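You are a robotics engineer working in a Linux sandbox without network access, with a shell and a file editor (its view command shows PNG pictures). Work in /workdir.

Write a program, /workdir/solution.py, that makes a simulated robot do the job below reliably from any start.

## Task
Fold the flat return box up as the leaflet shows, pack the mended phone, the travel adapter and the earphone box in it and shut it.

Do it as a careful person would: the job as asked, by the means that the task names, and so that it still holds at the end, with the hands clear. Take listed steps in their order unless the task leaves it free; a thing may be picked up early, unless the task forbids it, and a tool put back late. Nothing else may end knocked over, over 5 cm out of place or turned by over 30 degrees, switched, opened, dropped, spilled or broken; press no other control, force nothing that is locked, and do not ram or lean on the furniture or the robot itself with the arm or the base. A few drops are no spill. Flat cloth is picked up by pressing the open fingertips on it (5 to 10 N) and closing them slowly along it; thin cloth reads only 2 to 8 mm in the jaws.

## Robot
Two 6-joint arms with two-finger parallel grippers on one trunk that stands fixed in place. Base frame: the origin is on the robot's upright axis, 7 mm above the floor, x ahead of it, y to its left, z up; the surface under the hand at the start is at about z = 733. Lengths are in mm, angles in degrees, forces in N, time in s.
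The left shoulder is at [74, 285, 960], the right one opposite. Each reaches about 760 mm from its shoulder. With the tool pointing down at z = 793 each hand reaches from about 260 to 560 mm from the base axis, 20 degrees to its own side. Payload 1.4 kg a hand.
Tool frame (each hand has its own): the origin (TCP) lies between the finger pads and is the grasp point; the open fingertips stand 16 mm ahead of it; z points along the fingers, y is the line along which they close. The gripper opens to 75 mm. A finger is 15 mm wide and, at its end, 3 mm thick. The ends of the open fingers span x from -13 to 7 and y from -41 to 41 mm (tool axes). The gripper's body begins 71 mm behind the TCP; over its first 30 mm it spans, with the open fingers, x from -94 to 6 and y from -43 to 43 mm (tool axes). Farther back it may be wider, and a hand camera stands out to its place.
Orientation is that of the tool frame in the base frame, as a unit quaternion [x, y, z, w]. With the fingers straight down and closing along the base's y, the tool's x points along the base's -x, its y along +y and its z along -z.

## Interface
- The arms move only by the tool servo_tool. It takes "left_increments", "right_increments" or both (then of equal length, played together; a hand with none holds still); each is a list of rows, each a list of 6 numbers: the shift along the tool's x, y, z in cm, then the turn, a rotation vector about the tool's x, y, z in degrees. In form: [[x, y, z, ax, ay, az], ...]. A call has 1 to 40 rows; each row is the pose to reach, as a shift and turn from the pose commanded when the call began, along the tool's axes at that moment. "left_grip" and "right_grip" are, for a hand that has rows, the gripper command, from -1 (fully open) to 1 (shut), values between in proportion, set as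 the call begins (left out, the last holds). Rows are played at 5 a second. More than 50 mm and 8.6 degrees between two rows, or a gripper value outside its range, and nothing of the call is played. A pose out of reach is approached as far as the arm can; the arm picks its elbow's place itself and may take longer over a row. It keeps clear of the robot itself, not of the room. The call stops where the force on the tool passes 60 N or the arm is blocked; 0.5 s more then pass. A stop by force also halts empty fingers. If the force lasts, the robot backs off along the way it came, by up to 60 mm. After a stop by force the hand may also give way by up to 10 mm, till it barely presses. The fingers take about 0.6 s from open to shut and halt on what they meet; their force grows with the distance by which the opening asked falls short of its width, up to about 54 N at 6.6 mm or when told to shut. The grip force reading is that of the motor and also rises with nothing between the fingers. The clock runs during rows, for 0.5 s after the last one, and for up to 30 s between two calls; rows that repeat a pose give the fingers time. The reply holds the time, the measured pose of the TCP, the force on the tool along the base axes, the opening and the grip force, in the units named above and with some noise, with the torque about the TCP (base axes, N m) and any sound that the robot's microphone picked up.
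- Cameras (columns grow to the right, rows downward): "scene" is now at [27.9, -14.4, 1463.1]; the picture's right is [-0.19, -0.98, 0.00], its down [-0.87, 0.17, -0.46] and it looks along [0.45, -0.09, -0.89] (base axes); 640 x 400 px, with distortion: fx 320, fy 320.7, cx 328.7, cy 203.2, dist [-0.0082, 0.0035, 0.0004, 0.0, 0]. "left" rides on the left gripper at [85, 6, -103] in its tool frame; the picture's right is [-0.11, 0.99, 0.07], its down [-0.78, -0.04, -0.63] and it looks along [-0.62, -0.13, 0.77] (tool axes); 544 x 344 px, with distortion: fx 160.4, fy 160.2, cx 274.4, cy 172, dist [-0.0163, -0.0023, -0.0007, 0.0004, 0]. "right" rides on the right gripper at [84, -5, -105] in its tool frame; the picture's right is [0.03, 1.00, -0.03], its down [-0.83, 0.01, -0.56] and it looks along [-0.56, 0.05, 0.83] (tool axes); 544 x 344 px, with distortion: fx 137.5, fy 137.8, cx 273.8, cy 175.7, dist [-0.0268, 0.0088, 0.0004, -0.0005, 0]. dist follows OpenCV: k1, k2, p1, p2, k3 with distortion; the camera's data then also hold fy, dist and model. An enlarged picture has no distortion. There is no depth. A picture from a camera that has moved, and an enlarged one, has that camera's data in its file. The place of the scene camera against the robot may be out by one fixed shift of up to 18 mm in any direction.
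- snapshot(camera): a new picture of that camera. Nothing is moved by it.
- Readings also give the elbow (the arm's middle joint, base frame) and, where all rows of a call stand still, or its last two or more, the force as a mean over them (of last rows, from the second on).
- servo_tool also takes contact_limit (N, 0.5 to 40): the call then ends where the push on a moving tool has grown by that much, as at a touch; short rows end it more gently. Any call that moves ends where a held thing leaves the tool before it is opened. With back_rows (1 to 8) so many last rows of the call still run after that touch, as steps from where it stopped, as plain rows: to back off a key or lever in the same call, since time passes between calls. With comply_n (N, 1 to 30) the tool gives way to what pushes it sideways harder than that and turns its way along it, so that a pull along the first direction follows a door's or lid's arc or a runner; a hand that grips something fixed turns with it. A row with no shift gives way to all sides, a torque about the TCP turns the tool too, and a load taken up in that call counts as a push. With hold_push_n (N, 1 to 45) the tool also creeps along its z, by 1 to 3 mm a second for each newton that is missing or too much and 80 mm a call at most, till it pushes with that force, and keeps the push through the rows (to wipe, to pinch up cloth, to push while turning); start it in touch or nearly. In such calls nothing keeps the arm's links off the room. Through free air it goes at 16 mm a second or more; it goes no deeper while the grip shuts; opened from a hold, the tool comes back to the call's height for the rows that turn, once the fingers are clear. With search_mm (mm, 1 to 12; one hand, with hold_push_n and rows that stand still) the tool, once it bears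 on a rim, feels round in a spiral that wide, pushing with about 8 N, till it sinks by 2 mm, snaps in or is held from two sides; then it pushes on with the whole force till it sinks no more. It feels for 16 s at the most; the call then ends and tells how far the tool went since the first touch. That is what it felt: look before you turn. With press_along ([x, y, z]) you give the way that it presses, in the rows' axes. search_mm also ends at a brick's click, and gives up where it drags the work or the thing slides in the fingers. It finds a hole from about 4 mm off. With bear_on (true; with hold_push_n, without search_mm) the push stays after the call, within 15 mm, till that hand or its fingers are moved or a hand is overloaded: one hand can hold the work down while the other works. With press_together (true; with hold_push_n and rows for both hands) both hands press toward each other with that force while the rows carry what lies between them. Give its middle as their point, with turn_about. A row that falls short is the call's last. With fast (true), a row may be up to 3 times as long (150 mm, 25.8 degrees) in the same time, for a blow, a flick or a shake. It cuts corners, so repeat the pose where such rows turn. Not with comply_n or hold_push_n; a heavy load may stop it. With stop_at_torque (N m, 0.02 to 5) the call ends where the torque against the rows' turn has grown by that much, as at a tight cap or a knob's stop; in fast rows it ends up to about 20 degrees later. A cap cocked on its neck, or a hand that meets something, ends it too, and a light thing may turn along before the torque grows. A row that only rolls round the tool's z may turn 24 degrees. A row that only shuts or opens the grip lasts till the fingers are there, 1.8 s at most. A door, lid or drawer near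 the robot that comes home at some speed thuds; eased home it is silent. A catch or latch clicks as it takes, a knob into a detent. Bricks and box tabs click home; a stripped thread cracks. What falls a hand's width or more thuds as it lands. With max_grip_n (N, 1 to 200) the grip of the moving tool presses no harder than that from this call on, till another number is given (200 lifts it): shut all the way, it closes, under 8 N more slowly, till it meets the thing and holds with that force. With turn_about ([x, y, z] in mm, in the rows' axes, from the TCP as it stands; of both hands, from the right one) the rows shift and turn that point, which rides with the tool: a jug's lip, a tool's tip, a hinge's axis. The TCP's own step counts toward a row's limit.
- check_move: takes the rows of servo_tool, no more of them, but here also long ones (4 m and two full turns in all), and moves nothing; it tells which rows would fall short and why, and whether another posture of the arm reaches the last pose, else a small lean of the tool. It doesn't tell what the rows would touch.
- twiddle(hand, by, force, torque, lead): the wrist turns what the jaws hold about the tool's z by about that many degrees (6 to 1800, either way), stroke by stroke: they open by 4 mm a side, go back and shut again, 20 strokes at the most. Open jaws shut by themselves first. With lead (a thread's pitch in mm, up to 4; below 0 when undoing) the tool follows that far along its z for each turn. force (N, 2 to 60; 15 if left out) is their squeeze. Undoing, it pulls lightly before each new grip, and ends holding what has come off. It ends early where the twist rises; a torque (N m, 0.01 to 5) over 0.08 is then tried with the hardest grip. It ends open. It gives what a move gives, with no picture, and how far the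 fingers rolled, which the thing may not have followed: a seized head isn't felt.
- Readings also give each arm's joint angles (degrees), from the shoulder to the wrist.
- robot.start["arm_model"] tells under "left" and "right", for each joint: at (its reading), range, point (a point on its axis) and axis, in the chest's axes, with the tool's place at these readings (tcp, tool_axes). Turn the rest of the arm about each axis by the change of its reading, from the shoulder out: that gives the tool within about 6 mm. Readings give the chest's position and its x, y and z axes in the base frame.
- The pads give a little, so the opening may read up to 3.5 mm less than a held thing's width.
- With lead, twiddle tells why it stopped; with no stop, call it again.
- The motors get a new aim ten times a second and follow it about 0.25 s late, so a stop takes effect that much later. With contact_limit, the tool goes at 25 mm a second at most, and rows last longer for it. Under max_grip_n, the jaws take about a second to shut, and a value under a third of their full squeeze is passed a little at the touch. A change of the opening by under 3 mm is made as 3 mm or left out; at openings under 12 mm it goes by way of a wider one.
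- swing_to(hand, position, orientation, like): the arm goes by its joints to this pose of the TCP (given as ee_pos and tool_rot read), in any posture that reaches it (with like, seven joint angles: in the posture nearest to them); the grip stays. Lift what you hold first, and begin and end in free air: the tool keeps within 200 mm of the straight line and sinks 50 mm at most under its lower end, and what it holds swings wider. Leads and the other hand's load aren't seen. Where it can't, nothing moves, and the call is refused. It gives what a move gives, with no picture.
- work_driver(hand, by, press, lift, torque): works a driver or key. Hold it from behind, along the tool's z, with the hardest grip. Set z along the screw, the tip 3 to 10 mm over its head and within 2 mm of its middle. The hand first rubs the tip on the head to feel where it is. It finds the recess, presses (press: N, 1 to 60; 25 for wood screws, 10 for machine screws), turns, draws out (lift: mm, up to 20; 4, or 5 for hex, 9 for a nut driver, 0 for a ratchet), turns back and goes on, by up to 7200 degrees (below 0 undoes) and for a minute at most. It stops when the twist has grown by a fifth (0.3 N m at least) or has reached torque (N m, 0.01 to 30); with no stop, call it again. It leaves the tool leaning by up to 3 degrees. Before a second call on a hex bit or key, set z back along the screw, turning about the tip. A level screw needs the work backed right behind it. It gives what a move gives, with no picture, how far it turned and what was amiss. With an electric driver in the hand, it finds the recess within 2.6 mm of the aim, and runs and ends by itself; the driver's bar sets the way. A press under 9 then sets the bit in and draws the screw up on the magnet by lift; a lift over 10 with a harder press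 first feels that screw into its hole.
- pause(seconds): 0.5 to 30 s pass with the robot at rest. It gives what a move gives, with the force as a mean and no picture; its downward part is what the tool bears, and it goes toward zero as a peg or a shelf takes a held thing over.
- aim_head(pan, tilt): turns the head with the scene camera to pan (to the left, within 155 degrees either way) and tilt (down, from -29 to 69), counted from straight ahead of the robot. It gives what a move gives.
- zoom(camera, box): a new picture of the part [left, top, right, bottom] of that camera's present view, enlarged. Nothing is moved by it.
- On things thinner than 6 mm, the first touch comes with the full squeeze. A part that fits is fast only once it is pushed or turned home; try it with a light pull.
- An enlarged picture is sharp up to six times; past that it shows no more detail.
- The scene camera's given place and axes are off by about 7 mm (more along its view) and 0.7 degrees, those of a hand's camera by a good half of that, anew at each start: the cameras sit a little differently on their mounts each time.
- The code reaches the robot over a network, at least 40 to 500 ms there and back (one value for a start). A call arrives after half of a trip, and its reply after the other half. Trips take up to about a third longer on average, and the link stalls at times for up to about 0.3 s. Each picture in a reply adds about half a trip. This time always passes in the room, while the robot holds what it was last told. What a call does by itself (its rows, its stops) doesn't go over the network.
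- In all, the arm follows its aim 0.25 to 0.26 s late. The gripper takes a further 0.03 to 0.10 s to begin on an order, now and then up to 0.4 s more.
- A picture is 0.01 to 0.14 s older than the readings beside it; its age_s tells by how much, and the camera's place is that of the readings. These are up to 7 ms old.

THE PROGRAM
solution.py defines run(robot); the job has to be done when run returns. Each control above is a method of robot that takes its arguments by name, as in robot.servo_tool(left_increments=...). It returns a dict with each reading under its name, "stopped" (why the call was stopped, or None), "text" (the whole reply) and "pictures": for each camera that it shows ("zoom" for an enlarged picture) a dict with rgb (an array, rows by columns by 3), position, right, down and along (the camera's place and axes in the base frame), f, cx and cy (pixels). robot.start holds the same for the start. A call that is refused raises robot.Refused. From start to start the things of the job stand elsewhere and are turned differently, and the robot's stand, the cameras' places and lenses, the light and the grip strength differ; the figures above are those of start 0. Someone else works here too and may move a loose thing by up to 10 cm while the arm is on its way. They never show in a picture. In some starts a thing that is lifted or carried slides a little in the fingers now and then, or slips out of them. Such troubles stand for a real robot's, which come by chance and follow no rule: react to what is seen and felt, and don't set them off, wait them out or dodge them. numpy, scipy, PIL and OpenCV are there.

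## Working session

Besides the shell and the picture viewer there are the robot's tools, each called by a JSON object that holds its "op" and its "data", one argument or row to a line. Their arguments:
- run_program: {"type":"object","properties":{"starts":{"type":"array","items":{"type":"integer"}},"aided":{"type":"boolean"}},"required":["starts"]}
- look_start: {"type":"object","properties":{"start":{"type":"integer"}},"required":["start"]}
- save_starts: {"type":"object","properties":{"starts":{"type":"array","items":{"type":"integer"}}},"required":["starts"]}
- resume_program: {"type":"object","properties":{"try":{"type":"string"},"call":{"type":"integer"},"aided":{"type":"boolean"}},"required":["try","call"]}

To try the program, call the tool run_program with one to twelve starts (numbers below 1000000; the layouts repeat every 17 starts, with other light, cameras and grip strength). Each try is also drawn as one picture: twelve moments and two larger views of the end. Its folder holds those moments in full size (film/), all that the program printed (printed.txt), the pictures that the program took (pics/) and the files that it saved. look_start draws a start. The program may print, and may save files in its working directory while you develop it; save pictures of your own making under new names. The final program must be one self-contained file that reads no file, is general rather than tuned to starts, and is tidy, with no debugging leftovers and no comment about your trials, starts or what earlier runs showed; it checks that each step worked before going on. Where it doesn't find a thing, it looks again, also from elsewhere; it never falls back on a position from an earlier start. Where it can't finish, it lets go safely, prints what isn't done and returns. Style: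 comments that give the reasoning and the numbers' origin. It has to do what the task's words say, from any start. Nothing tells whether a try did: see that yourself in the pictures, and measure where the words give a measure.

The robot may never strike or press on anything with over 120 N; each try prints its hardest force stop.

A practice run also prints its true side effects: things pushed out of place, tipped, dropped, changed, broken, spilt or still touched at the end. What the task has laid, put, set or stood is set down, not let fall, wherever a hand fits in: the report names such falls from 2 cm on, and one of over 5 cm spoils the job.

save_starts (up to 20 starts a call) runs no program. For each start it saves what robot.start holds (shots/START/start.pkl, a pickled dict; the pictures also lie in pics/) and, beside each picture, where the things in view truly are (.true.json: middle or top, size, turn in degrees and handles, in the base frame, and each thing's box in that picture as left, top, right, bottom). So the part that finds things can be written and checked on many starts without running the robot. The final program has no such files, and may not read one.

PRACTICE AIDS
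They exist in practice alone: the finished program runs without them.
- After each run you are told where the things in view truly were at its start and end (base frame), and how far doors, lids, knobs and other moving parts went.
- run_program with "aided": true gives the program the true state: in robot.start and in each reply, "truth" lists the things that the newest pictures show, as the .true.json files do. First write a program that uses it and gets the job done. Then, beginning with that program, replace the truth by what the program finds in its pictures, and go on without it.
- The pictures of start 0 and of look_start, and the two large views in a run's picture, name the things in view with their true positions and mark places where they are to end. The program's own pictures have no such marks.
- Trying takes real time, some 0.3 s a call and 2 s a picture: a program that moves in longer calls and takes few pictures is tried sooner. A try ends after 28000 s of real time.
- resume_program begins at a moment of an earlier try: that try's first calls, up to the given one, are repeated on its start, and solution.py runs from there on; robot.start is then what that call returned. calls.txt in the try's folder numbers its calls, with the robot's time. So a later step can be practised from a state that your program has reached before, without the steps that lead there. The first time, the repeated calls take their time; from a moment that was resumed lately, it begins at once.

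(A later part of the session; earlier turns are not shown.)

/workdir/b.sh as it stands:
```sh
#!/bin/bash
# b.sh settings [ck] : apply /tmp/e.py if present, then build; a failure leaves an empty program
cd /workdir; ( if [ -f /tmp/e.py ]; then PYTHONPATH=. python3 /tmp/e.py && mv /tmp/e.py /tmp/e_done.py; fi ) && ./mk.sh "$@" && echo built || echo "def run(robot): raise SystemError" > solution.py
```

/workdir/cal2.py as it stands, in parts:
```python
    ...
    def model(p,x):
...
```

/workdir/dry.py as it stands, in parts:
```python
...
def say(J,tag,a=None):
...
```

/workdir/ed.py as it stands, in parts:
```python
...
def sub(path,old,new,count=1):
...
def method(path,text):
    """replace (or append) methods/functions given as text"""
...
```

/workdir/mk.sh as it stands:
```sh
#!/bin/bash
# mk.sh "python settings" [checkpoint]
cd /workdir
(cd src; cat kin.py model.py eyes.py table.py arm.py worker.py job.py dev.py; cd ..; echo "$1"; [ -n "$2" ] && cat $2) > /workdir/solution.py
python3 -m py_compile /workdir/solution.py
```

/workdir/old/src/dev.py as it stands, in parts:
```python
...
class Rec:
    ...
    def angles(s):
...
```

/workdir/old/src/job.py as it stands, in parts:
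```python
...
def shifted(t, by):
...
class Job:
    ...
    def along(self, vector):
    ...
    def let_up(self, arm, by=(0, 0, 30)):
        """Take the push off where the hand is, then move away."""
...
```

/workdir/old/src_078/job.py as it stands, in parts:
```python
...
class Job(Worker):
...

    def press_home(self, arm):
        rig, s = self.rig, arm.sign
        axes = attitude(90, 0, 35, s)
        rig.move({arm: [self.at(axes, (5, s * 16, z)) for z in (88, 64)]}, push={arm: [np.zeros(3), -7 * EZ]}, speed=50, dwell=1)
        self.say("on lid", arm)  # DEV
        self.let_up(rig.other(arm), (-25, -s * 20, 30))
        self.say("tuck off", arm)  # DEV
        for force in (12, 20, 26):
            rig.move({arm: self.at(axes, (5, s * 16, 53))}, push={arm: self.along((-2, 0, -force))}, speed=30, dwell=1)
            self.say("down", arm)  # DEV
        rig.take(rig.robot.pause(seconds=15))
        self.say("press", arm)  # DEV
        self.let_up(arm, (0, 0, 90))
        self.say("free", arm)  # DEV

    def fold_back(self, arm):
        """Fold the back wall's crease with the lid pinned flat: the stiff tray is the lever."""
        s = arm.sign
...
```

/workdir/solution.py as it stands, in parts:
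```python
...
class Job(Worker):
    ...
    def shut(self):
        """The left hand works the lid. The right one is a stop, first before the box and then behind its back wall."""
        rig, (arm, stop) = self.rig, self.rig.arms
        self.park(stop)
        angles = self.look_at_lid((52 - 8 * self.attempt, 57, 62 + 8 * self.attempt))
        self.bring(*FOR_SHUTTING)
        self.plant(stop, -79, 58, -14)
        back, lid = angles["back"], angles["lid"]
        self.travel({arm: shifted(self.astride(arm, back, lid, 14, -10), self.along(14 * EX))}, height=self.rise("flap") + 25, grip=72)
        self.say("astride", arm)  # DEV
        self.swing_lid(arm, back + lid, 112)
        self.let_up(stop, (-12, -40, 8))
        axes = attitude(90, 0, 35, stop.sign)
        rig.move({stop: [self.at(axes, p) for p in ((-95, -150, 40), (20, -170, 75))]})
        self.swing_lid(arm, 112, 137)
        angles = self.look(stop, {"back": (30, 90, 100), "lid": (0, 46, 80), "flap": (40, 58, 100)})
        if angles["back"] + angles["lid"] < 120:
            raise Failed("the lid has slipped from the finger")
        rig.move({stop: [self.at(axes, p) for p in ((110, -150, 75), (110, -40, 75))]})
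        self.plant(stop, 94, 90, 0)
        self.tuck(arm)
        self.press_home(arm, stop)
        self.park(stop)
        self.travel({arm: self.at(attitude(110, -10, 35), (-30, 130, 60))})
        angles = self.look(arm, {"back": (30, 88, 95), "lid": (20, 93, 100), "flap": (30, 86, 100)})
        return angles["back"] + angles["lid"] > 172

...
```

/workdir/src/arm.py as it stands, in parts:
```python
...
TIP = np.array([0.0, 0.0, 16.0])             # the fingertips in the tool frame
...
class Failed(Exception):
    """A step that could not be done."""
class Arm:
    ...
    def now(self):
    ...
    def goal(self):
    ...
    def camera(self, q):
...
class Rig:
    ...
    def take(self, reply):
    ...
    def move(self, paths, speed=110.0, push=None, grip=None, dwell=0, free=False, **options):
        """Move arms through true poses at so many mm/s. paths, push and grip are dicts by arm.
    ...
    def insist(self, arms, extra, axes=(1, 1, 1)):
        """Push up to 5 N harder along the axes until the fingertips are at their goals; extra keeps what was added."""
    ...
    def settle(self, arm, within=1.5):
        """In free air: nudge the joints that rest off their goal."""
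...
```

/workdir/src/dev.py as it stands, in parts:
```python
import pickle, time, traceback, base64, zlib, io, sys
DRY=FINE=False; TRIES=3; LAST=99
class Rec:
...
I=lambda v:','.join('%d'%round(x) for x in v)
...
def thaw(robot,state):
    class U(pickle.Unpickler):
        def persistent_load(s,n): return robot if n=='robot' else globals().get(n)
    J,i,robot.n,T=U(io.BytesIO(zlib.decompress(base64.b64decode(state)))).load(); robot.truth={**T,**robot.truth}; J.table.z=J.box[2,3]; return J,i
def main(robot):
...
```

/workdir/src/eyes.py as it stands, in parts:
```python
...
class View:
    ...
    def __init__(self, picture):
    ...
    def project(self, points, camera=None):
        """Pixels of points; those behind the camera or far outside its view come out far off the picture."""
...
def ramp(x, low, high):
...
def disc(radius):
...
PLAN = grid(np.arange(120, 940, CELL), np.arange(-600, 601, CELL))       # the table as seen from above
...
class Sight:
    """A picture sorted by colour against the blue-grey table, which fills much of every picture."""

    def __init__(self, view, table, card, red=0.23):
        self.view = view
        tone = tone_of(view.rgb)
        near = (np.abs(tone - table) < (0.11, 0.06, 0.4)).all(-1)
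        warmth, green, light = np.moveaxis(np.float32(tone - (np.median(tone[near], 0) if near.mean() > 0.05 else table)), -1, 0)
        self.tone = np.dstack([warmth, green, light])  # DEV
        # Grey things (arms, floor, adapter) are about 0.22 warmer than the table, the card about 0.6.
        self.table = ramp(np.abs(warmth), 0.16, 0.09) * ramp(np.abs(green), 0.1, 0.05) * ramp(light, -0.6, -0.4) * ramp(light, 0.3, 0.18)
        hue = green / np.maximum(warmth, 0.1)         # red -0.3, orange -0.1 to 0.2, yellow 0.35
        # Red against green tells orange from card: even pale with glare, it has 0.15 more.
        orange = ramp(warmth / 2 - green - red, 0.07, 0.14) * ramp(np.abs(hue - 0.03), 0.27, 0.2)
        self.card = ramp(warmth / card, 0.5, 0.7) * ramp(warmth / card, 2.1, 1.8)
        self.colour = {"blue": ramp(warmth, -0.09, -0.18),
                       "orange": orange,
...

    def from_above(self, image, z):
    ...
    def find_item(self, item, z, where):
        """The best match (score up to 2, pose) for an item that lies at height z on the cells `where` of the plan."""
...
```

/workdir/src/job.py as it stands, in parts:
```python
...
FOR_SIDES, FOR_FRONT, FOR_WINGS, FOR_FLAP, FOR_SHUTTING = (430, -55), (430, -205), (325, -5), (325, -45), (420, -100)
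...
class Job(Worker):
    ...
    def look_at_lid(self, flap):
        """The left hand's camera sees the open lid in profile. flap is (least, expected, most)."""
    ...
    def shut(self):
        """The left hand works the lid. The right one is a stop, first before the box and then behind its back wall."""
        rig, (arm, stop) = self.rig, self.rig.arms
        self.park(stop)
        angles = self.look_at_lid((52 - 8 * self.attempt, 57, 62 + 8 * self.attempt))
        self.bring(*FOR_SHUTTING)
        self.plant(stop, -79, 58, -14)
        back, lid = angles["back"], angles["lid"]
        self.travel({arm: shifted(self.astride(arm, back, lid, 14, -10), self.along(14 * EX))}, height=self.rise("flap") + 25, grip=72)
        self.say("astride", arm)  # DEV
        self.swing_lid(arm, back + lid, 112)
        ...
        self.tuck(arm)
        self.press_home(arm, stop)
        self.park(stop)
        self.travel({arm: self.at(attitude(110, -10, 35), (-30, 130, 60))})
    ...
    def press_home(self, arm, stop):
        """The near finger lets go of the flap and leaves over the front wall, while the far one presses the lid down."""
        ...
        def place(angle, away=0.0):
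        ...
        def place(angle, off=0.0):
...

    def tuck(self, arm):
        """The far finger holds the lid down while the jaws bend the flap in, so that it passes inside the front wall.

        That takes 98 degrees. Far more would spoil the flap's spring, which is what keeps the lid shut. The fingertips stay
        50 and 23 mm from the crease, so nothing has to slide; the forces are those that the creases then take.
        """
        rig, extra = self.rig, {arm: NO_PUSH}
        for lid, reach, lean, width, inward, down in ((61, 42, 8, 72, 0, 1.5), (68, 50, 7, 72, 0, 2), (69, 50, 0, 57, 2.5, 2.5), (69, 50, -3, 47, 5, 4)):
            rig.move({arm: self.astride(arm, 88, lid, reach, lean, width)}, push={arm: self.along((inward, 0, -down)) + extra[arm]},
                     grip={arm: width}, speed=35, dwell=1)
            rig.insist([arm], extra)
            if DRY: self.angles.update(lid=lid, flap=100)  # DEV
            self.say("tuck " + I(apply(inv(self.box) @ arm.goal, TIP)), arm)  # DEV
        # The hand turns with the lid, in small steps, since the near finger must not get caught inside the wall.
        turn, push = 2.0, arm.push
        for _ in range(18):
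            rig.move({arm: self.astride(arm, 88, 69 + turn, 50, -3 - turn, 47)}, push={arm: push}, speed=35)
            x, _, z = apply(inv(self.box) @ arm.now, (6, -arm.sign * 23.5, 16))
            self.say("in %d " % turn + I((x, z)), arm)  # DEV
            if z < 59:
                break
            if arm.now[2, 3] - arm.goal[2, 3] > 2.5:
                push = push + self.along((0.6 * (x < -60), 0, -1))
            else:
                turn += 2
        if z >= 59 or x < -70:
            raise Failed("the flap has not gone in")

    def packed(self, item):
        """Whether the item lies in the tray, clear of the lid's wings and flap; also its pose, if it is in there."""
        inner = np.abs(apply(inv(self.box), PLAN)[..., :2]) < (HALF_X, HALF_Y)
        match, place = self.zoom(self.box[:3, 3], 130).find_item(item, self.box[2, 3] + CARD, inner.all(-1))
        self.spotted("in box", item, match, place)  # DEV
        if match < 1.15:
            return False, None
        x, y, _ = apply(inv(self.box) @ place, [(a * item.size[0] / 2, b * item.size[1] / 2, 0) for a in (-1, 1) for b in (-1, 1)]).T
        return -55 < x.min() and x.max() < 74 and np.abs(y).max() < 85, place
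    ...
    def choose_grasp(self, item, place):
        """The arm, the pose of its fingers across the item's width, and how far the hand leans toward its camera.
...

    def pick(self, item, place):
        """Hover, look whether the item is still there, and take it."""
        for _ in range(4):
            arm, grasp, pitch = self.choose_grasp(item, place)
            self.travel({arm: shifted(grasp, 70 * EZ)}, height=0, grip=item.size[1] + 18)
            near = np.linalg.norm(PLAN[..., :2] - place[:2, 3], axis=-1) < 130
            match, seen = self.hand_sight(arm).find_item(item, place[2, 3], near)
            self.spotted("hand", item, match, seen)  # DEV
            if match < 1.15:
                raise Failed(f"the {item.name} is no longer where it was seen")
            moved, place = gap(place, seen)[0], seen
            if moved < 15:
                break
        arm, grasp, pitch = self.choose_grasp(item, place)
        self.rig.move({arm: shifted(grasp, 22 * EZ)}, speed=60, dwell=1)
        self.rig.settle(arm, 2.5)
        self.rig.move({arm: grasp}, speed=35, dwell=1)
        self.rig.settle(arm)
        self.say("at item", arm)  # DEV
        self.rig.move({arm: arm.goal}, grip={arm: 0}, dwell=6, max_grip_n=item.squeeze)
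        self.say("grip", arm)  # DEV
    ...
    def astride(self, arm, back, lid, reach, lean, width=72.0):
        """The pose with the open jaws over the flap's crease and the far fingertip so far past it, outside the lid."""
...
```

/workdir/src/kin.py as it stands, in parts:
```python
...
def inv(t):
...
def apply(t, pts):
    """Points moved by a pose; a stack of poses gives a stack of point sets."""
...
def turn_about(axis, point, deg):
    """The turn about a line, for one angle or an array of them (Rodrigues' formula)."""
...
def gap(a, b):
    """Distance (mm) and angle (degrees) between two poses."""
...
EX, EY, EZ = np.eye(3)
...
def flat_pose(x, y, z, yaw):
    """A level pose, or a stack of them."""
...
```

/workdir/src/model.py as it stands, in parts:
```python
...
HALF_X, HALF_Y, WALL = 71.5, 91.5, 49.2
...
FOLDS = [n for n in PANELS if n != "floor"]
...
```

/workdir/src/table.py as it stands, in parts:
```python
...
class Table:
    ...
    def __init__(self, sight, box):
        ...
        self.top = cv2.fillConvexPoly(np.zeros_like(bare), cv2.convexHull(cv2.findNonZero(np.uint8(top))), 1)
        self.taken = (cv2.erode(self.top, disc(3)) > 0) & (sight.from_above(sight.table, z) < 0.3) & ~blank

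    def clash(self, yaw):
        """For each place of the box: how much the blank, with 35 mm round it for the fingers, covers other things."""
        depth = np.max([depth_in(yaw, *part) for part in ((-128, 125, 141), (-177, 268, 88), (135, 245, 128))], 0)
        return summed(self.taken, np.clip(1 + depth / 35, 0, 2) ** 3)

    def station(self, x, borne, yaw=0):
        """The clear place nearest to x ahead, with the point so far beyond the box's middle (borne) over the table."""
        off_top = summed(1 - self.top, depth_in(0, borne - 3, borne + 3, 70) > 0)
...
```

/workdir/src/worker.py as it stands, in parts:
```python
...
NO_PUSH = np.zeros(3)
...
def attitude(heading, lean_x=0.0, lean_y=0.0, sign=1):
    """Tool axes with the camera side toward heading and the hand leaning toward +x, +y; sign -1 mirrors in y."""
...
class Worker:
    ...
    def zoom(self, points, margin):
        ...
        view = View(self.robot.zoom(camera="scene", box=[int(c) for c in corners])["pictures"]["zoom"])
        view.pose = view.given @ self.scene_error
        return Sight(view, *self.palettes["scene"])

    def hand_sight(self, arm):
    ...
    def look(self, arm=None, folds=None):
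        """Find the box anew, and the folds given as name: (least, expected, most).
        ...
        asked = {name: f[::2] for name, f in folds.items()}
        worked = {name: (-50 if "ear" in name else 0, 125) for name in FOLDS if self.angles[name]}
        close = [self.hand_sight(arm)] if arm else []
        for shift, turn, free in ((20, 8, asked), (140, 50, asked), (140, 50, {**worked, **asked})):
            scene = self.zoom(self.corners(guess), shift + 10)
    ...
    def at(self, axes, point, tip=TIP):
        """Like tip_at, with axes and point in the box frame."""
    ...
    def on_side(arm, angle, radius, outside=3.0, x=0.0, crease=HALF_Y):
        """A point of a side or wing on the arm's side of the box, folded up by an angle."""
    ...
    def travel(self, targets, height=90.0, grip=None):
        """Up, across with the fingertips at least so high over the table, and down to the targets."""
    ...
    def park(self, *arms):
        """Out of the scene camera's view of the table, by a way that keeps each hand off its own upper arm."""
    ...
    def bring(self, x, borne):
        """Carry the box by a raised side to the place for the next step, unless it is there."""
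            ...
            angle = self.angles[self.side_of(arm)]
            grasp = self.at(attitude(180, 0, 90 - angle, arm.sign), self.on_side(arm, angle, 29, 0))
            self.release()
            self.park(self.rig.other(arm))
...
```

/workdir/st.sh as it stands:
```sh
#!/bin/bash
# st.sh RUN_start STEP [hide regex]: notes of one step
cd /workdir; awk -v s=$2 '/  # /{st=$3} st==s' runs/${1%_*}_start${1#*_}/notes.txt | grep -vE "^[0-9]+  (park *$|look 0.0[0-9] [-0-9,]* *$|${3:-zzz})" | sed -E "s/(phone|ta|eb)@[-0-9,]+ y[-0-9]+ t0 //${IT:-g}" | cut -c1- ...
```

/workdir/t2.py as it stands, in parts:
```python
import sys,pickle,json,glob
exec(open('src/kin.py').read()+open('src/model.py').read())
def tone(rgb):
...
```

View /workdir/pics/a.png

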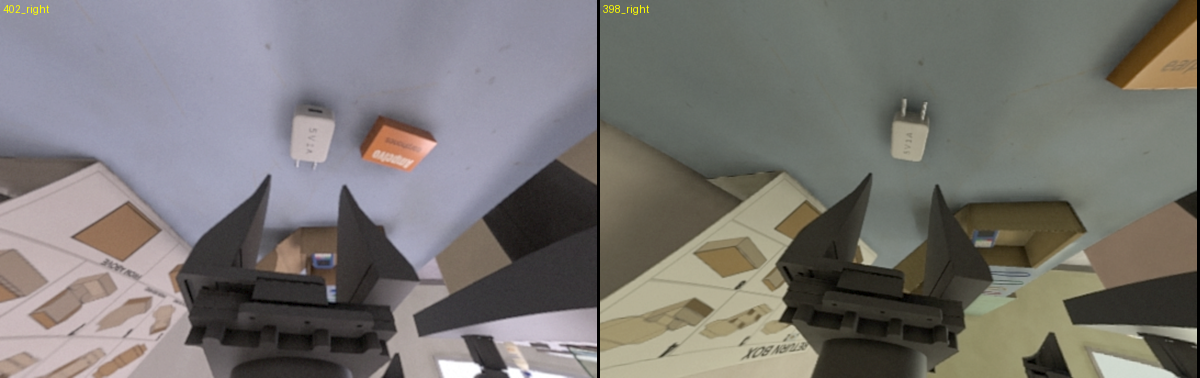

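```bash
cd /workdir && cat > /tmp/e.py <<'E'
from ed import *
sub('src/eyes.py','def __init__(self, view, table, card, red=0.23):','def __init__(self, view, table, card, red, lookalikes=0):')
sub('src/eyes.py','ramp(warmth / card, 2.1, 1.8)\n','ramp(warmth / card, 2.1, 1.8) * (1 - lookalikes)\n')
sub('src/table.py','''< 0.3) & ~blank
''','''< 0.3) & ~blank
        self.brown = cv2.dilate(np.uint8((sight.from_above(sight.card, z) > 0.3) & ~blank), disc(2))

    def lookalikes(self, view):
        """Where, in an enlarged picture, other things have the card's colour, as the leaflet's drawings have."""
        rows, columns = np.array([0, 0, 200, 200]), np.array([0, 300, 0, 300])
        warp = cv2.getPerspectiveTransform(np.float32([columns, rows]).T, np.float32(view.project(PLAN[rows, columns] + self.z * EZ)))
        return cv2.warpPerspective(self.brown, warp, view.rgb.shape[1::-1])
''')
sub('src/worker.py','''        view.pose = view.given @ self.scene_error
        return Sight(view, *self.palettes["scene"])''','''        view.pose = view.given @ self.scene_error
        return Sight(view, *self.palettes["scene"], self.table.lookalikes(view) if self.table else 0)''')
sub('src/worker.py','''        worked = {name: (-50 if "ear" in name else 0, 125) for name in FOLDS if self.angles[name]}
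''','''        # Once the inner wall is latched, the tray's folds can't change.
        others = [{name: (-50 if "ear" in name else 0, 125) for name in group}
                  for group in LID_GROUPS + TRAY_GROUPS * (self.angles["inner"] != 90) if any(self.angles[name] for name in group)]
''')
sub('src/worker.py','((20, 8, asked), (140, 50, asked), (140, 50, {**worked, **asked})):','[(20, 8, asked), (140, 50, asked)] + [(140, 50, {**other, **asked}) for other in others]:')
sub('src/model.py','''SLOTS = ''','''# Folds that hang on one another.
LID_GROUPS = [("back", "lid", "flap"), ("left wing", "right wing")]
TRAY_GROUPS = [(s + " side", s + " front ear", s + " back ear") for s in ("left", "right")] + [("front", "top", "inner")]
SLOTS = ''')
sub('src/dev.py',"J.table.z=J.box[2,3]; return J,i","J.table.__dict__.setdefault('brown',np.uint8(J.table.taken&(PLAN[...,0]>680))); return J,i")
method('src/job.py','''    def pick(self, item, place):
        """Hover, look whether the item is still there, and take it."""
        arm, grasp, _ = self.choose_grasp(item, place)
        self.travel({arm: shifted(grasp, 70 * EZ)}, height=0, grip=item.size[1] + 18)
        match, seen = self.hand_sight(arm).find_item(item, place[2, 3], np.linalg.norm(PLAN[..., :2] - place[:2, 3], axis=-1) < 30)
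        self.spotted("hand", item, match, seen)  # DEV
        # The item's body may hide its pins from this camera.
        seen = min((seen, seen @ flat_pose(0, 0, 0, 180)), key=lambda way: gap(place, way)[1])
        if match < 1.1 or max(gap(place, seen)) > 18:
            raise Failed(f"the {item.name} is no longer where it was seen")
        grasp = seen @ inv(place) @ grasp
        self.rig.move({arm: shifted(grasp, 22 * EZ)}, speed=60, dwell=1)
        self.rig.settle(arm, 2.5)
        self.rig.move({arm: grasp}, speed=35, dwell=1)
        self.rig.settle(arm)
        self.say("at item", arm)  # DEV
        self.rig.move({arm: arm.goal}, grip={arm: 0}, dwell=6, max_grip_n=item.squeeze)
        self.say("grip", arm)  # DEV
        return arm, pitch, seen
'''.replace("grasp, _ =","grasp, pitch ="))
sub('src/job.py','''[(a * item.size[0] / 2, b * item.size[1] / 2, 0) for a in (-1, 1) for b in (-1, 1)]).T''','''[(a, b * item.size[1] / 2, 0) for a in (-item.size[0] / 2, item.size[0] / 2 + item.pins) for b in (-1, 1)]).T''')
sub('src/job.py','((61, 42, 8, 72, 0, 1.5), (68, 50, 7, 72, 0, 2), (69, 50, 0, 57, 2.5, 2.5), (69, 50, -3, 47, 5, 4)):','((64, 28, 8, 72, -1, 1.5), (68, 46, 8, 72, 0, 1.5), (69, 50, 0, 57, 2.5, 2.5), (69, 50, -3, 46, 5.5, 4)):')
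sub('src/job.py','''            self.say("tuck " + I(apply(inv(self.box) @ arm.goal, TIP)), arm)  # DEV
''','''            self.say("tuck " + I(apply(inv(self.box) @ arm.goal, TIP)), arm)  # DEV
            if not DRY and width < 70: b = self.box; self.look(arm, {"back": (80, 88, 92), "lid": (40, 69, 95), "flap": (30, 90, 150)}); self.box = b  # DEV
''')
E
./b.sh "TRIES=1" runs/094_start35/ck_16_378.txt
```

```text
built
```

{"op": "resume_program", "data": {
  "try": "runs/094_start35",
  "call": 378,
  "aided": true
}}

```text
start 35: the program ran to its end; ended at 1170 s after 47 calls; force stops 0; side effects: none; picture: runs/098_start35/film.png
truly, at the start (base frame, mm): flat return box middle [310.0, -123.0, 737.0], turned -98.0 degrees; mended phone middle [352.0, 131.0, 744.0], turned 75.0 degrees; flat return box inside top [312.0, -123.0, 738.0], turned -98.0 degrees; travel adapter middle [547.0, -345.0, 746.0], turned -109.0 degrees; earphone box middle [257.0, -358.0, 746.0], turned -44.0 degrees; flat return box left front ear middle [230.0, 6.0, 737.0], turned to -0.0 degrees (shut 90.0, open 0.0); flat return box left side middle [327.0, -8.0, 737.0], turned to 0.0 degrees (shut 90.0, open 0.0); flat return box front wall middle [215.0, -109.0, 737.0], turned to -0.0 degrees (shut 90.0, open 0.0); flat return box right side middle [293.0, -238.0, 737.0], turned to 0.0 degrees (shut 90.0, open 0.0); flat return box wall top middle [187.0, -105.0, 737.0], turned to -0.0 degrees (shut 90.0, open 0.0); flat return box left back ear middle [421.0, -22.0, 737.0], turned to 0.0 degrees (shut 90.0, open 0.0); flat return box inner wall middle [160.0, -102.0, 737.0], turned to -0.0 degrees (shut 90.0, open 0.0); flat return box right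 front ear middle [197.0, -224.0, 737.0], turned to -0.0 degrees (shut 90.0, open 0.0); flat return box right back ear middle [388.0, -252.0, 737.0], turned to 0.0 degrees (shut 90.0, open 0.0); flat return box back wall middle [405.0, -137.0, 737.0], turned to -0.0 degrees (shut 90.0, open 0.0); flat return box right lid wing middle [483.0, -255.0, 737.0], turned to 0.0 degrees (shut 90.0, open 0.0)
truly, at the end (base frame, mm): flat return box middle [418.0, -70.0, 737.0], turned -90.0 degrees; green charging lead middle [382.0, 336.0, 737.0]; blue charging lead middle [385.0, 324.0, 739.0]; wide green plug middle [443.0, 429.0, 740.0], turned -65.0 degrees; wide blue plug middle [470.0, 318.0, 740.0], turned -158.0 degrees; flat return box right side middle [418.0, -161.0, 761.0], turned to 90.3 degrees (shut 90.0, open 0.0); narrow blue plug middle [464.0, 222.0, 739.0], turned -136.0 degrees; flat return box right lid wing middle [423.0, -157.0, 764.0], turned to 88.3 degrees (shut 90.0, open 0.0); narrow green plug middle [508.0, 314.0, 739.0], turned -57.0 degrees; flat return box wall top middle [349.0, -70.0, 786.0], turned to 91.4 degrees (shut 90.0, open 0.0); flat return box front wall middle [346.0, -70.0, 761.0], turned to 89.4 degrees (shut 90.0, open 0.0); flat return box inner wall middle [353.0, -70.0, 761.0], turned to 87.8 degrees (shut 90.0, open 0.0); flat return box lid flap middle [358.0, -70.0, 759.0], turned to 84.4 degrees (shut 90.0, open 0.0); charger switch middle [594.0, 448.0, 798.0], slid to 0.0 (shut 0.0, open 14.0); flat return box lid middle [425.0, -70.0, 782.0], turned to 95.2 degrees (shut 90.0, open 0.0); flat return box left front ear middle [349.0, -7.0, 761.0], turned to 89.6 degrees (shut 90.0, open 0.0)
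truly, parts that move: flat return box left front ear turns from 90 (shut) to 0 (open) degrees: -0 at the start, -0 to 89.6 on the way, 89.6 at the end; flat return box left side turns from 90 (shut) to 0 (open) degrees: 0 at the start, 0 to 89.9 on the way, 89.9 at the end; flat return box front wall turns from 90 (shut) to 0 (open) degrees: -0 at the start, -0 to 89.5 on the way, 89.4 at the end; flat return box right side turns from 90 (shut) to 0 (open) degrees: 0 at the start, 0 to 90.4 on the way, 90.3 at the end; flat return box wall top turns from 90 (shut) to 0 (open) degrees: -0 at the start, -0 to 91.5 on the way, 91.4 at the end; flat return box left back ear turns from 90 (shut) to 0 (open) degrees: 0 at the start, 0 to 90.1 on the way, 89.4 at the end; flat return box inner wall turns from 90 (shut) to 0 (open) degrees: -0 at the start, -0 to 87.8 on the way, 87.8 at the end; flat return box right front ear turns from 90 (shut) to 0 (open) degrees: -0 at the start, -0 to -0 on the way, -0 at the end
```

```bash
cd /workdir && ./st.sh 098_35 16 | tail -n +8; ./b.sh "TRIES=1" runs/094_start27/ck_16_476.txt
```

```text
395  stop r 91,-7,0 F 0,0,13 
397  tuck -54,10,110 l -55,12,109 F 0,1,1 w72 lid=62 
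398  tuck -40,10,96 l -39,8,99 F -2,1,2 w72 
400  tuck -31,10,88 l -31,8,87 F -2,-2,2 w57 lid=68 flap=84 
402  look 0.02 1,0,1 back 89/90 lid 70/68 flap 86/85
404  tuck -25,10,87 l -28,9,85 F -5,-1,2 w47 flap=110 
406  look 0.04 1,0,0 back 88/90 lid 72/69 flap 111/111
407  in 2 -51,79 l -28,9,84 F -5,-1,2 w47 
408  in 4 -52,73 l -29,9,79 F -5,-1,2 w47 lid=73 
409  in 6 -53,68 l -30,9,75 F -5,-1,1 w47 lid=75 
410  in 8 -54,63 l -32,10,71 F -4,-2,2 w47 lid=77 
411  in 10 -54,58 l -32,10,66 F -4,-2,2 w47 lid=79 
412  home l -35,13,66 F -1,0,1 w57 flap=97 
413  home l -38,15,67 F -2,1,5 w72 
414  home l -44,20,50 F -1,0,8 w72 lid=93 flap=88 
416  press l -44,21,48 F -2,3,21 w72 back=88 lid=95 flap=84 
417  pressed l -44,21,48 F -2,2,20 w72 
418  free l -45,22,153 F 0,0,-1 w72 
422 LOOK! 0.01 -1,1,0 back 88/88 lid 89/95 flap 73/84
422 DONE
425  end 
built
```

{"op": "resume_program", "data": {
  "try": "runs/094_start27",
  "call": 476,
  "aided": true
}}

```text
start 27: the program ran to its end; ended at 1302 s after 48 calls; force stops 0; side effects: none; picture: runs/099_start27/film.png
truly, at the start (base frame, mm): flat return box middle [434.0, -66.0, 748.0], turned 84.0 degrees; mended phone middle [362.0, 169.0, 755.0], turned 157.0 degrees; flat return box inside top [432.0, -66.0, 750.0], turned 84.0 degrees; travel adapter middle [319.0, -244.0, 757.0], turned -5.0 degrees; earphone box middle [388.0, -363.0, 757.0], turned 171.0 degrees; flat return box right lid wing middle [257.0, 60.0, 748.0], turned to 0.0 degrees (shut 90.0, open 0.0); flat return box right back ear middle [352.0, 60.0, 748.0], turned to 0.0 degrees (shut 90.0, open 0.0); flat return box lid middle [248.0, -45.0, 748.0], turned to -0.0 degrees (shut 90.0, open 0.0); flat return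 box back wall middle [338.0, -55.0, 748.0], turned to -0.0 degrees (shut 90.0, open 0.0); flat return box lid flap middle [162.0, -36.0, 748.0], turned to -0.0 degrees (shut 90.0, open 0.0); flat return box left back ear middle [326.0, -171.0, 748.0], turned to 0.0 degrees (shut 90.0, open 0.0); flat return box left lid wing middle [233.0, -150.0, 748.0], turned to 0.0 degrees (shut 90.0, open 0.0); flat return box right side middle [447.0, 50.0, 748.0], turned to 0.0 degrees (shut 90.0, open 0.0); flat return box left side middle [421.0, -181.0, 748.0], turned to 0.0 degrees (shut 90.0, open 0.0); narrow blue plug middle [417.0, 205.0, 750.0], turned -117.0 degrees; blue charging lead middle [318.0, 275.0, 749.0]
truly, at the end (base frame, mm): flat return box middle [407.0, -16.0, 748.0], turned -91.0 degrees; blue charging lead middle [318.0, 275.0, 749.0]; green charging lead middle [324.0, 472.0, 749.0]; narrow green plug middle [390.0, 409.0, 750.0], turned -139.0 degrees; wide blue plug middle [417.0, 336.0, 751.0], turned -62.0 degrees; wide green plug middle [441.0, 447.0, 751.0], turned -110.0 degrees; narrow blue plug middle [417.0, 205.0, 750.0], turned -117.0 degrees; flat return box right side middle [406.0, -107.0, 773.0], turned to 91.2 degrees (shut 90.0, open 0.0); flat return box right lid wing middle [411.0, -104.0, 775.0], turned to 89.0 degrees (shut 90.0, open 0.0); charger switch middle [585.0, 470.0, 809.0], slid to 0.0 (shut 0.0, open 14.0); flat return box left side middle [408.0, 75.0, 773.0], turned to 90.0 degrees (shut 90.0, open 0.0); flat return box left lid wing middle [413.0, 71.0, 775.0], turned to 89.0 degrees (shut 90.0, open 0.0); flat return box wall top middle [339.0, -15.0, 797.0], turned to 91.0 degrees (shut 90.0, open 0.0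); flat return box front wall middle [335.0, -15.0, 773.0], turned to 89.4 degrees (shut 90.0, open 0.0); flat return box inner wall middle [342.0, -15.0, 773.0], turned to 88.1 degrees (shut 90.0, open 0.0); flat return box lid flap middle [347.0, -15.0, 770.0], turned to 84.4 degrees (shut 90.0, open 0.0)
truly, parts that move: flat return box right lid wing turns from 90 (shut) to 0 (open) degrees: 0 at the start, 0 to 163.5 on the way, 89 at the end; flat return box right back ear turns from 90 (shut) to 0 (open) degrees: 0 at the start, -74.8 to 144.8 on the way, 89.5 at the end; flat return box lid turns from 90 (shut) to 0 (open) degrees: -0 at the start, -2.1 to 95.3 on the way, 95.2 at the end; flat return box back wall turns from 90 (shut) to 0 (open) degrees: -0 at the start, -0.1 to 90.5 on the way, 87.6 at the end; flat return box lid flap turns from 90 (shut) to 0 (open) degrees: -0 at the start, -0 to 113.2 on the way, 84.4 at the end; flat return box left back ear turns from 90 (shut) to 0 (open) degrees: 0 at the start, -76.2 to 145.5 on the way, 89.4 at the end; flat return box left lid wing turns from 90 (shut) to 0 (open) degrees: 0 at the start, 0 to 163.1 on the way, 89 at the end; flat return box right side turns from 90 (shut) to 0 (open) degrees: 0 at the start, 0 to 159.9 on the way, 91.2 at the end
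```

```bash
cd /workdir && ./st.sh 099_27 16 | tail -n +8
```

```text
493  stop r 91,-5,2 F 0,-1,13 lbe=90 
494  tuck -53,10,110 l -56,10,109 F 0,0,0 w72 lid=60 
496  tuck -40,10,96 l -40,9,96 F -2,0,2 w72 lid=64 
499  tuck -31,10,88 l -30,14,85 F -2,1,2 w58 lid=69 flap=87 BOX 2,3,-2 
501 LOOK! 0.02 -1,-1,1 back 91/90 lid 69/69 flap 118/87
503  tuck -25,10,87 l -26,13,86 F -5,3,3 w46 flap=113 
505  look 0.02 0,0,0 back 89/90 lid 69/67 flap 117/113
506  in 2 -51,77 l -28,14,83 F -5,2,3 w46 
507  in 4 -51,72 l -29,13,79 F -5,3,3 w46 lid=72 
508  in 6 -52,67 l -30,13,75 F -4,3,3 w46 lid=74 
509  in 8 -53,63 l -31,13,71 F -6,4,2 w46 
510  in 10 -53,58 l -31,13,67 F -7,2,3 w46 lid=78 
511  home l -36,13,63 F 0,1,2 w57 flap=97 
512  home l -48,18,55 F 0,0,1 w72 lid=90 flap=90 BOX -6,8,-2 
513  home l -48,19,50 F 0,1,9 w72 back=88 lid=95 flap=84 BOX -7,9,-2 
515  press l -50,21,49 F -1,2,21 w72 BOX -7,9,-2 
516  pressed l -50,21,49 F -1,1,22 w72 BOX -7,9,-2 
517  free l -50,22,155 F 0,0,-1 w72 BOX -7,9,-2 
518  park BOX -7,9,-2 
521 LOOK! 0.01 -1,-1,1 back 88/88 lid 92/95 flap 69/84
521 DONE
524  end 
```

```bash
cd /workdir && cat > /tmp/e.py <<'E'
from ed import *
method('src/job.py','''    def tuck(self, arm):
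        """The far finger holds the lid down while the jaws bend the flap in, so that it passes inside the front wall.

        That takes 98 degrees. Far more would spoil the flap's spring, which is what keeps the lid shut. The fingertips stay
        50 and 23 mm from the crease, so nothing has to slide; the forces are those that the creases then take.
        """
        rig, extra = self.rig, {arm: NO_PUSH}

        def flap():
            return self.look(arm, {"back": (80, 88, 92), "lid": (40, 72, 95), "flap": (20, 95, 150)})["flap"]
        # The lid goes down first: if the flap's edge met the near pad, it would jam there like a strut.
        for lid, reach, lean, width, inward, down in ((64, 28, 8, 72, -1, 1.5), (68, 46, 8, 72, 0, 1.5), (69, 50, 0, 57, 2.5, 2.5),
                                                      (69, 50, -3, 46, 5.5, 4), (69, 52, -3, 44, 7, 4.5), (69, 54, -3, 44, 8.5, 5)):
            rig.move({arm: self.astride(arm, 88, lid, reach, lean, width)}, push={arm: self.along((inward, 0, -down)) + extra[arm]},
                     grip={arm: width}, speed=35, dwell=1)
            rig.insist([arm], extra)
            if DRY: self.angles.update(lid=lid, flap=110)  # DEV
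            self.say("tuck " + I(apply(inv(self.box) @ arm.goal, TIP)), arm)  # DEV
            if DRY and width < 50: break  # DEV
            if width < 50 and flap() > 102:
                break
        if SPOIL and not self.attempt: raise Failed("test")  # DEV
        # The hand turns with the lid, in small steps, since the near finger must not get caught inside the wall.
        step, push = self.box @ turn_about(-EY, (HALF_X + 2, 0, 51), 2) @ inv(self.box), arm.push
        for _ in range(18):
            if apply(inv(self.box) @ arm.now, (6, -arm.sign * arm.width / 2, 16))[2] < 59:
                if flap() > 85:
                    return
                break
            lags = arm.now[2, 3] - arm.goal[2, 3] > 2.5
            push = push - lags * EZ
            rig.move({arm: arm.goal if lags else step @ arm.goal}, push={arm: push}, speed=35)
            self.say("in", arm)  # DEV
        raise Failed("the flap has not gone in")
'''.replace("(69, 52, -3, 44, 7, 4.5), (69, 54, -3, 44, 8.5, 5)","(69, 53, -4, 46, 7, 4.5), (69, 56, -5, 46, 8.5, 5)"))
method('src/job.py','''    def press_home(self, arm):
        """The near finger lets go of the flap and leaves over the front wall, while the far one presses the lid down flush."""
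        rig = self.rig
        for lid, lean, width in ((80, -9, 57), (84, 0, 72), (94, 0, 72)):
            rig.move({arm: self.astride(arm, 88, lid, 50, lean, width)}, push={arm: -3 * EZ}, grip={arm: width}, speed=30, dwell=1)
            if DRY: self.angles.update(lid=lid, flap=90)  # DEV
            self.say("home", arm)  # DEV
        for force in range(4, 16):
            if arm.now[2, 3] - arm.goal[2, 3] < 2:
                break
            rig.move({arm: arm.goal}, push={arm: -force * EZ})
            self.say("press", arm)  # DEV
        rig.take(self.robot.pause(seconds=15))          # the lid's crease loses some of its spring
        self.say("pressed", arm)  # DEV
        self.let_up(arm, (0, 30 * arm.sign, 60))
        self.say("free", arm)  # DEV
''')
sub('src/job.py','''        self.press_home(arm, stop)
''','''        self.press_home(arm)
        self.let_up(stop, (15, -60, 15))
''')
sub('src/job.py','''        self.park(stop)
        angles = self.look_at_lid((52''','''        self.working = {"rock": (0, 60), "back": (0, 95), "lid": (-15, 100), "flap": (0, 110)}
        self.park(stop)
        angles = self.look_at_lid((52''')
sub('src/dev.py','DRY=FINE=False','DRY=FINE=SPOIL=False')
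E
./b.sh "TRIES=2; SPOIL=1" runs/094_start39/ck_16_404.txt; LIM=22 OFF=0,0 timeout 550 python3 dry.py "[16]" 4 2>&1 | grep -v "^  16 [a-z]* [-0-9,]* *box [0-9]$" | tail
```

```text
built
layout 4
  16 stop plate 20 box 8
  16 astride plate 20 box 8
  16 swing plate 20 box 8
  16 swing plate 22 box 8
  16 tuck -40,10,96 wrists 18 box 2
16 test ['shut:1397'] ('left', array([394.,  10., 838.]), array([ 33.,  27., 108.,  16.,  58., -50.]))
```

{"op": "resume_program", "data": {
  "try": "runs/094_start39",
  "call": 404,
  "aided": true
}}

```text
start 39: the program ran to its end; ended at 1165 s after 65 calls; force stops 0; side effects: none; picture: runs/100_start39/film.png
truly, at the start (base frame, mm): flat return box middle [364.0, 8.0, 745.0], turned -112.0 degrees; mended phone middle [567.0, 168.0, 752.0], turned 152.0 degrees; flat return box inside top [366.0, 7.0, 746.0], turned -112.0 degrees; travel adapter middle [549.0, -271.0, 755.0], turned -110.0 degrees; earphone box middle [350.0, -296.0, 753.0], turned 165.0 degrees; flat return box wall top middle [249.0, 55.0, 745.0], turned to -0.0 degrees (shut 90.0, open 0.0); flat return box inner wall middle [224.0, 66.0, 745.0], turned to -0.0 degrees (shut 90.0, open 0.0); flat return box front wall middle [275.0, 45.0, 745.0], turned to -0.0 degrees (shut 90.0, open 0.0); flat return box left front ear middle [318.0, 152.0, 745.0], turned to -0.0 degrees (shut 90.0, open 0.0); flat return box right back ear middle [409.0, -135.0, 745.0], turned to 0.0 degrees (shut 90.0, open 0.0); flat return box right side middle [320.0, -99.0, 745.0], turned to 0.0 degrees (shut 90.0, open 0.0); flat return box left side middle [408.0, 116.0, 745.0], turned to 0.0 degrees (shut 90.0, open 0.0); flat return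 box right front ear middle [230.0, -62.0, 745.0], turned to -0.0 degrees (shut 90.0, open 0.0); flat return box right lid wing middle [500.0, -162.0, 745.0], turned to 0.0 degrees (shut 90.0, open 0.0); flat return box back wall middle [453.0, -28.0, 745.0], turned to -0.0 degrees (shut 90.0, open 0.0); flat return box left back ear middle [497.0, 79.0, 745.0], turned to 0.0 degrees (shut 90.0, open 0.0)
truly, at the end (base frame, mm): flat return box middle [425.0, -10.0, 745.0], turned -91.0 degrees; mended phone middle [458.0, 0.0, 755.0], turned 90.0 degrees; flat return box inside top [427.0, -10.0, 746.0], turned -91.0 degrees; travel adapter middle [406.0, 27.0, 758.0], turned -96.0 degrees; earphone box middle [402.0, -52.0, 756.0], turned -93.0 degrees; blue charging lead middle [345.0, 339.0, 746.0]; green charging lead middle [330.0, 478.0, 746.0]; wide blue plug middle [443.0, 345.0, 748.0], turned -96.0 degrees; narrow green plug middle [435.0, 473.0, 747.0], turned -51.0 degrees; narrow blue plug middle [455.0, 324.0, 747.0], turned -91.0 degrees; wide green plug middle [426.0, 515.0, 748.0], turned -97.0 degrees; flat return box right side middle [423.0, -102.0, 770.0], turned to 89.3 degrees (shut 90.0, open 0.0); flat return box left side middle [427.0, 82.0, 770.0], turned to 89.4 degrees (shut 90.0, open 0.0); flat return box wall top middle [357.0, -8.0, 794.0], turned to 91.7 degrees (shut 90.0, open 0.0); charger switch middle [598.0, 553.0, 806.0], slid to 0.0 (shut 0.0, open 14.0); flat return box front wall middle [353.0, -8.0, 770.0], turned to 89.4 degrees (shut 90.0, open 0.0)
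truly, parts that move: flat return box wall top turns from 90 (shut) to 0 (open) degrees: -0 at the start, -0 to 98.3 on the way, 91.7 at the end; flat return box inner wall turns from 90 (shut) to 0 (open) degrees: -0 at the start, -0 to 107.2 on the way, 87.4 at the end; flat return box front wall turns from 90 (shut) to 0 (open) degrees: -0 at the start, -0 to 90.5 on the way, 89.4 at the end; flat return box left front ear turns from 90 (shut) to 0 (open) degrees: -0 at the start, -74 to 149.7 on the way, 89.6 at the end; flat return box right back ear turns from 90 (shut) to 0 (open) degrees: 0 at the start, -73.6 to 150.3 on the way, 87.8 at the end; flat return box right side turns from 90 (shut) to 0 (open) degrees: 0 at the start, 0 to 159.5 on the way, 89.3 at the end; flat return box left side turns from 90 (shut) to 0 (open) degrees: 0 at the start, 0 to 159.7 on the way, 89.4 at the end; flat return box right front ear turns from 90 (shut) to 0 (open) degrees: -0 at the start, -73.6 to 151 on the way, 89.6 at the end
```

```bash
cd /workdir && ./st.sh 100_39 16 | tail -n +8
```

```text
421  stop r 90,-4,-1 F 1,0,14 lbe=90 
422  tuck -53,10,110 l -55,11,108 F -1,1,1 w72 lid=60 
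423  tuck -40,10,96 l -44,10,96 F -2,-1,2 w72 lid=64 
426  tuck -31,10,88 l -31,13,85 F -2,2,0 w57 back=88 lid=71 flap=83 BOX -3,1,0 
429  tuck -25,10,87 l -26,13,86 F -5,3,2 w47 flap=112 BOX -3,1,0 
431  look 0.02 2,0,-1 back 87/88 lid 71/70 flap 117/112
431 AT shut:1397 tuck:1474
437  park back=50 lid=39 flap=65 lbe=88 BOX -14,-4,-5 
438 LOOK! 0.01 0,0,-1 rock 0/0 back 46/50 lid 44/39 flap 45/65
438 AGAIN shut test
438  park 
441  look 0.01 0,0,-1 rock 0/0 back 48/50 lid 42/39 flap 64/65
445  pinch r 4,-84,35 F -1,0,4 w2 back=19 lid=84 rw=74 BOX 12,6,1 
446  brought r 3,-87,36 F -2,1,3 w2 BOX 11,4,0 
449  park BOX 11,4,0 
450  look 0.28 3,-2,-1 ls 88/89 rs 91/89
451 LOOK! 0.22 3,-1,-1 ls 90/89 rs 92/89
452 LOOK! 0.01 0,-1,-2 back 31/19 lid 38/84 flap 49/66 ls 90/89 rs 91/89
455  stop r -87,-7,-2 F -1,0,13 
456  astride l 86,8,153 F 1,-1,0 w72 lid=39 
457  swing l 4,14,125 F 1,-1,0 w72 
460  swing l -55,14,115 F 1,-2,0 w72 
462 LOOK! 0.01 1,-1,-1 back 30/19 lid 23/39 flap 79/65
462 AT shut:1394
468 LOOK! 0.02 -1,-1,-2 rock 1/0 back 36/19 lid 31/39 flap 53/65
468 AGAIN shut the lid has slipped from the finger
468 GAVE UP 16 shutting the lid
469  end 
```

```bash
cd /workdir && cat > /tmp/e.py <<'E'
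from ed import *
sub('src/worker.py','''            grasp = self.at(attitude(180, 0, 90 - angle, arm.sign), self.on_side(arm, angle, 29, 0))
''','''            lean, forward = (-12, -40) if self.angles["back"] + self.angles["lid"] > 60 else (0, 0)          # off a steep lid
            grasp = self.at(attitude(180, lean, 90 - angle, arm.sign), self.on_side(arm, angle, 29, 0, forward))
''')
sub('src/job.py','''        self.park(stop)
        angles = self.look_at_lid((52 - 8 * self.attempt, 57, 62 + 8 * self.attempt))
        self.bring(*FOR_SHUTTING)
''','''        self.bring(*FOR_SHUTTING)
        self.park(stop)
        angles = self.look_at_lid((52 - 8 * self.attempt, 57, 62 + 8 * self.attempt))
''')
E
./b.sh ""; cat dry.py | head -60
```

```text
built
"""dry run of solution.py (needs STATE): reach margins and arm-arm clearance per step"""
import sys,pickle
from scipy.spatial import cKDTree
exec(open('/workdir/solution.py').read()); DRY=True
def boxpts(x0,x1,y0,y1,z0,z1,d=12):
    g=np.stack(np.meshgrid(*[np.linspace(a,b,max(2,int(abs(b-a)/d)+1)) for a,b in((x0,x1),(y0,y1),(z0,z1))]),-1).reshape(-1,3); return g
def cyl(a,b,r):
    u=unit(b-a); v=unit(np.cross(u,[.3,.5,.8])); w=np.cross(u,v); th=np.linspace(0,6.28,14)
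    return np.vstack([a+(b-a)*s+rr*(np.outer(np.cos(th),v)+np.outer(np.sin(th),w)) for s in np.linspace(0,1,int(np.linalg.norm(b-a)/14)+2) for rr in ((r,r/2) if s in(0,1) else (r,))])
def handpts(w):
    P=[]
    for z in np.arange(16,-73,-8.):
        x=np.interp(-z,[-16,0,15,30,42],[-8,-28,-46,-66,-95]); th=np.interp(-z,[-16,0,15,30,42,70],[2.5,6,11,18,27,30])
        for s in(1,-1): P.append(boxpts(x,6,s*w/2,s*(w/2+th),z,z))
    P+=[boxpts(-95,6,-46,46,-60,-80),cyl(np.array([-44,0,-75.]),np.array([-44,0,-195.]),30),boxpts(-98,-74,-16,16,-80,-110),boxpts(-15,75,-6,6,-119,-131),boxpts(73,104,-16,16,-105,-140)]
    return np.vstack(P)
def cloud(a,q,true=True):
    e=a.errors*true
    t,p,ax=a.kin.chain(q+e[:6]); p=p+e[6:9]; T=a.true_pose(q,e); c=apply(T,(-44,0,-165))
    return apply(T,handpts(a.width)),np.vstack([cyl(c,c+100*ax[4],45),cyl(p[3]-45*ax[3],p[3]+45*ax[3],45),cyl(p[2],p[3],55),cyl(p[3],c+70*ax[4],40)])
TRACK=[]; import os; MODES=eval(os.environ.get('M','(1,0)'))
def boxcloud(B,angles,skip=('floor',)):
    out=[]
    for n,T in panel_poses(angles).items():
        if n in skip: continue
        o=np.array(PANELS[n][3],np.float32); g=boxpts(o[:,0].min(),o[:,0].max(),o[:,1].min(),o[:,1].max(),1.5,1.5,4)[::2]
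        out.append(apply(B@T,g[[cv2.pointPolygonTest(o,(float(p[0]),float(p[1])),True)>-.5 for p in g]]))
    return np.vstack(out)
class Fake:
    truth={}; seen=set(); Refused=KeyError
    def __init__(s,n):
        import glob,json
        s.start=pickle.load(open(f'/workdir/shots/{n}/start.pkl','rb')); s.T={t['name']:t for f in glob.glob(f'/workdir/shots/{n}/pics/*.true.json') for t in json.load(open(f))['things']}
    def note(s,*a): pass
    def __getattr__(s,n): return lambda **k:None
stat=[99,99,None,99,99,99]; JOB=[]; _i=Job.__init__
def init(J,*a): _i(J,*a); JOB.append(J); J.rig.heard='click'
Job.__init__=init; CL={}
_aim=Arm.aim
def aim(a,q,push): _aim(a,q,push); return q,a.q_aim.copy()
def play(G,aims,grips=None,**o):
    for a,w in (grips or {}).items(): a.width=w if o.get('max_grip_n',200)==200 else 3 if STEP not in (13,14,15) or o['max_grip_n']==20 else ITEM.size[1]
    n=max(map(len,aims.values()),default=0)
    for i in range(n):
        for a,r in aims.items():
            a.q,a.q_aim=r[min(i,len(r)-1)]; m=a.margin(a.q)
            if m<stat[0]: stat[0]=m; stat[2]=(a.name,np.round(a.q).tolist())
        if (n-1-i)%3: continue
        TRACK.append([None]+[(a.q.copy(),a.width) for a in G.arms])
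        J=JOB[0]; key=(J.box.tobytes(),str(J.angles))
        if key not in CL: CL[key]=cKDTree(boxcloud(J.box,J.angles))
        for a in G.arms:
            P=np.vstack(cloud(a,a.q)); P=P[np.linalg.norm(P-apply(a.now,TIP),axis=1)>65]; stat[5]=min(stat[5],CL[key].query(P,distance_upper_bound=60)[0].min())
        for true in MODES:
            A,B=[cloud(a,a.q if true else a.q_aim,true) for a in G.arms]
            stat[1]=min(stat[1],cKDTree(A[0]).query(B[0],distance_upper_bound=60)[0].min())
            stat[3]=min(stat[3],cKDTree(np.vstack(A)).query(B[1],distance_upper_bound=60)[0].min(),cKDTree(B[0]).query(A[1],distance_upper_bound=60)[0].min())
            P=np.vstack(A+B); stat[4]=min(stat[4],np.hypot(np.maximum(P[:,0]-145,0),np.maximum(abs(P[:,2]-885)-15,0)).min())
    return True
Arm.aim=aim; Rig.play=play; Arm.learn_friction=lambda *a:0; Rig.settle=lambda *a,**k:0; Rig.take=lambda *a:0
```

```bash
cd /workdir && cp solution.py /tmp/s0.py; for v in "94, 90, 0" "92, 90, 8" "90, 90, 14" "92, 100, 8" "92, 80, 8"; do sed "s/self.plant(stop, 94, 90, 0)/self.plant(stop, $v)/" /tmp/s0.py > solution.py; echo "== $v"; LIM=30 OFF=12,0 timeout 250 python3 dry.py "[16]" 4 2>&1 | sed -E 's/ (box|plate) [0-9]+//g' | grep -E "hands|wrists|margin|\(" | tr '\n' ';' | cut -c1-500; echo; done; cp /tmp/s0.py solution.py
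```

```text
== 94, 90, 0
  16 tuck -53,10,110 wrists 28;  16 tuck -40,10,96 hands 26 wrists 18;  16 tuck -31,10,88 hands 27 wrists 27;  16 tuck -25,10,87 wrists 29;  16 in hands 28;  16 in hands 26;  16 in hands 24;  16 in hands 23;  16 home hands 30;

== 92, 90, 8
  16 tuck -40,10,96 wrists 26;

== 90, 90, 14

== 92, 100, 8
  16 tuck -40,10,96 wrists 30;

== 92, 80, 8
  16 stop hands 26;  16 tuck -40,10,96 hands 29 wrists 24;  16 in hands 30;  16 in hands 29;  16 in hands 28;  16 home hands 30;  16 home hands 28;
```

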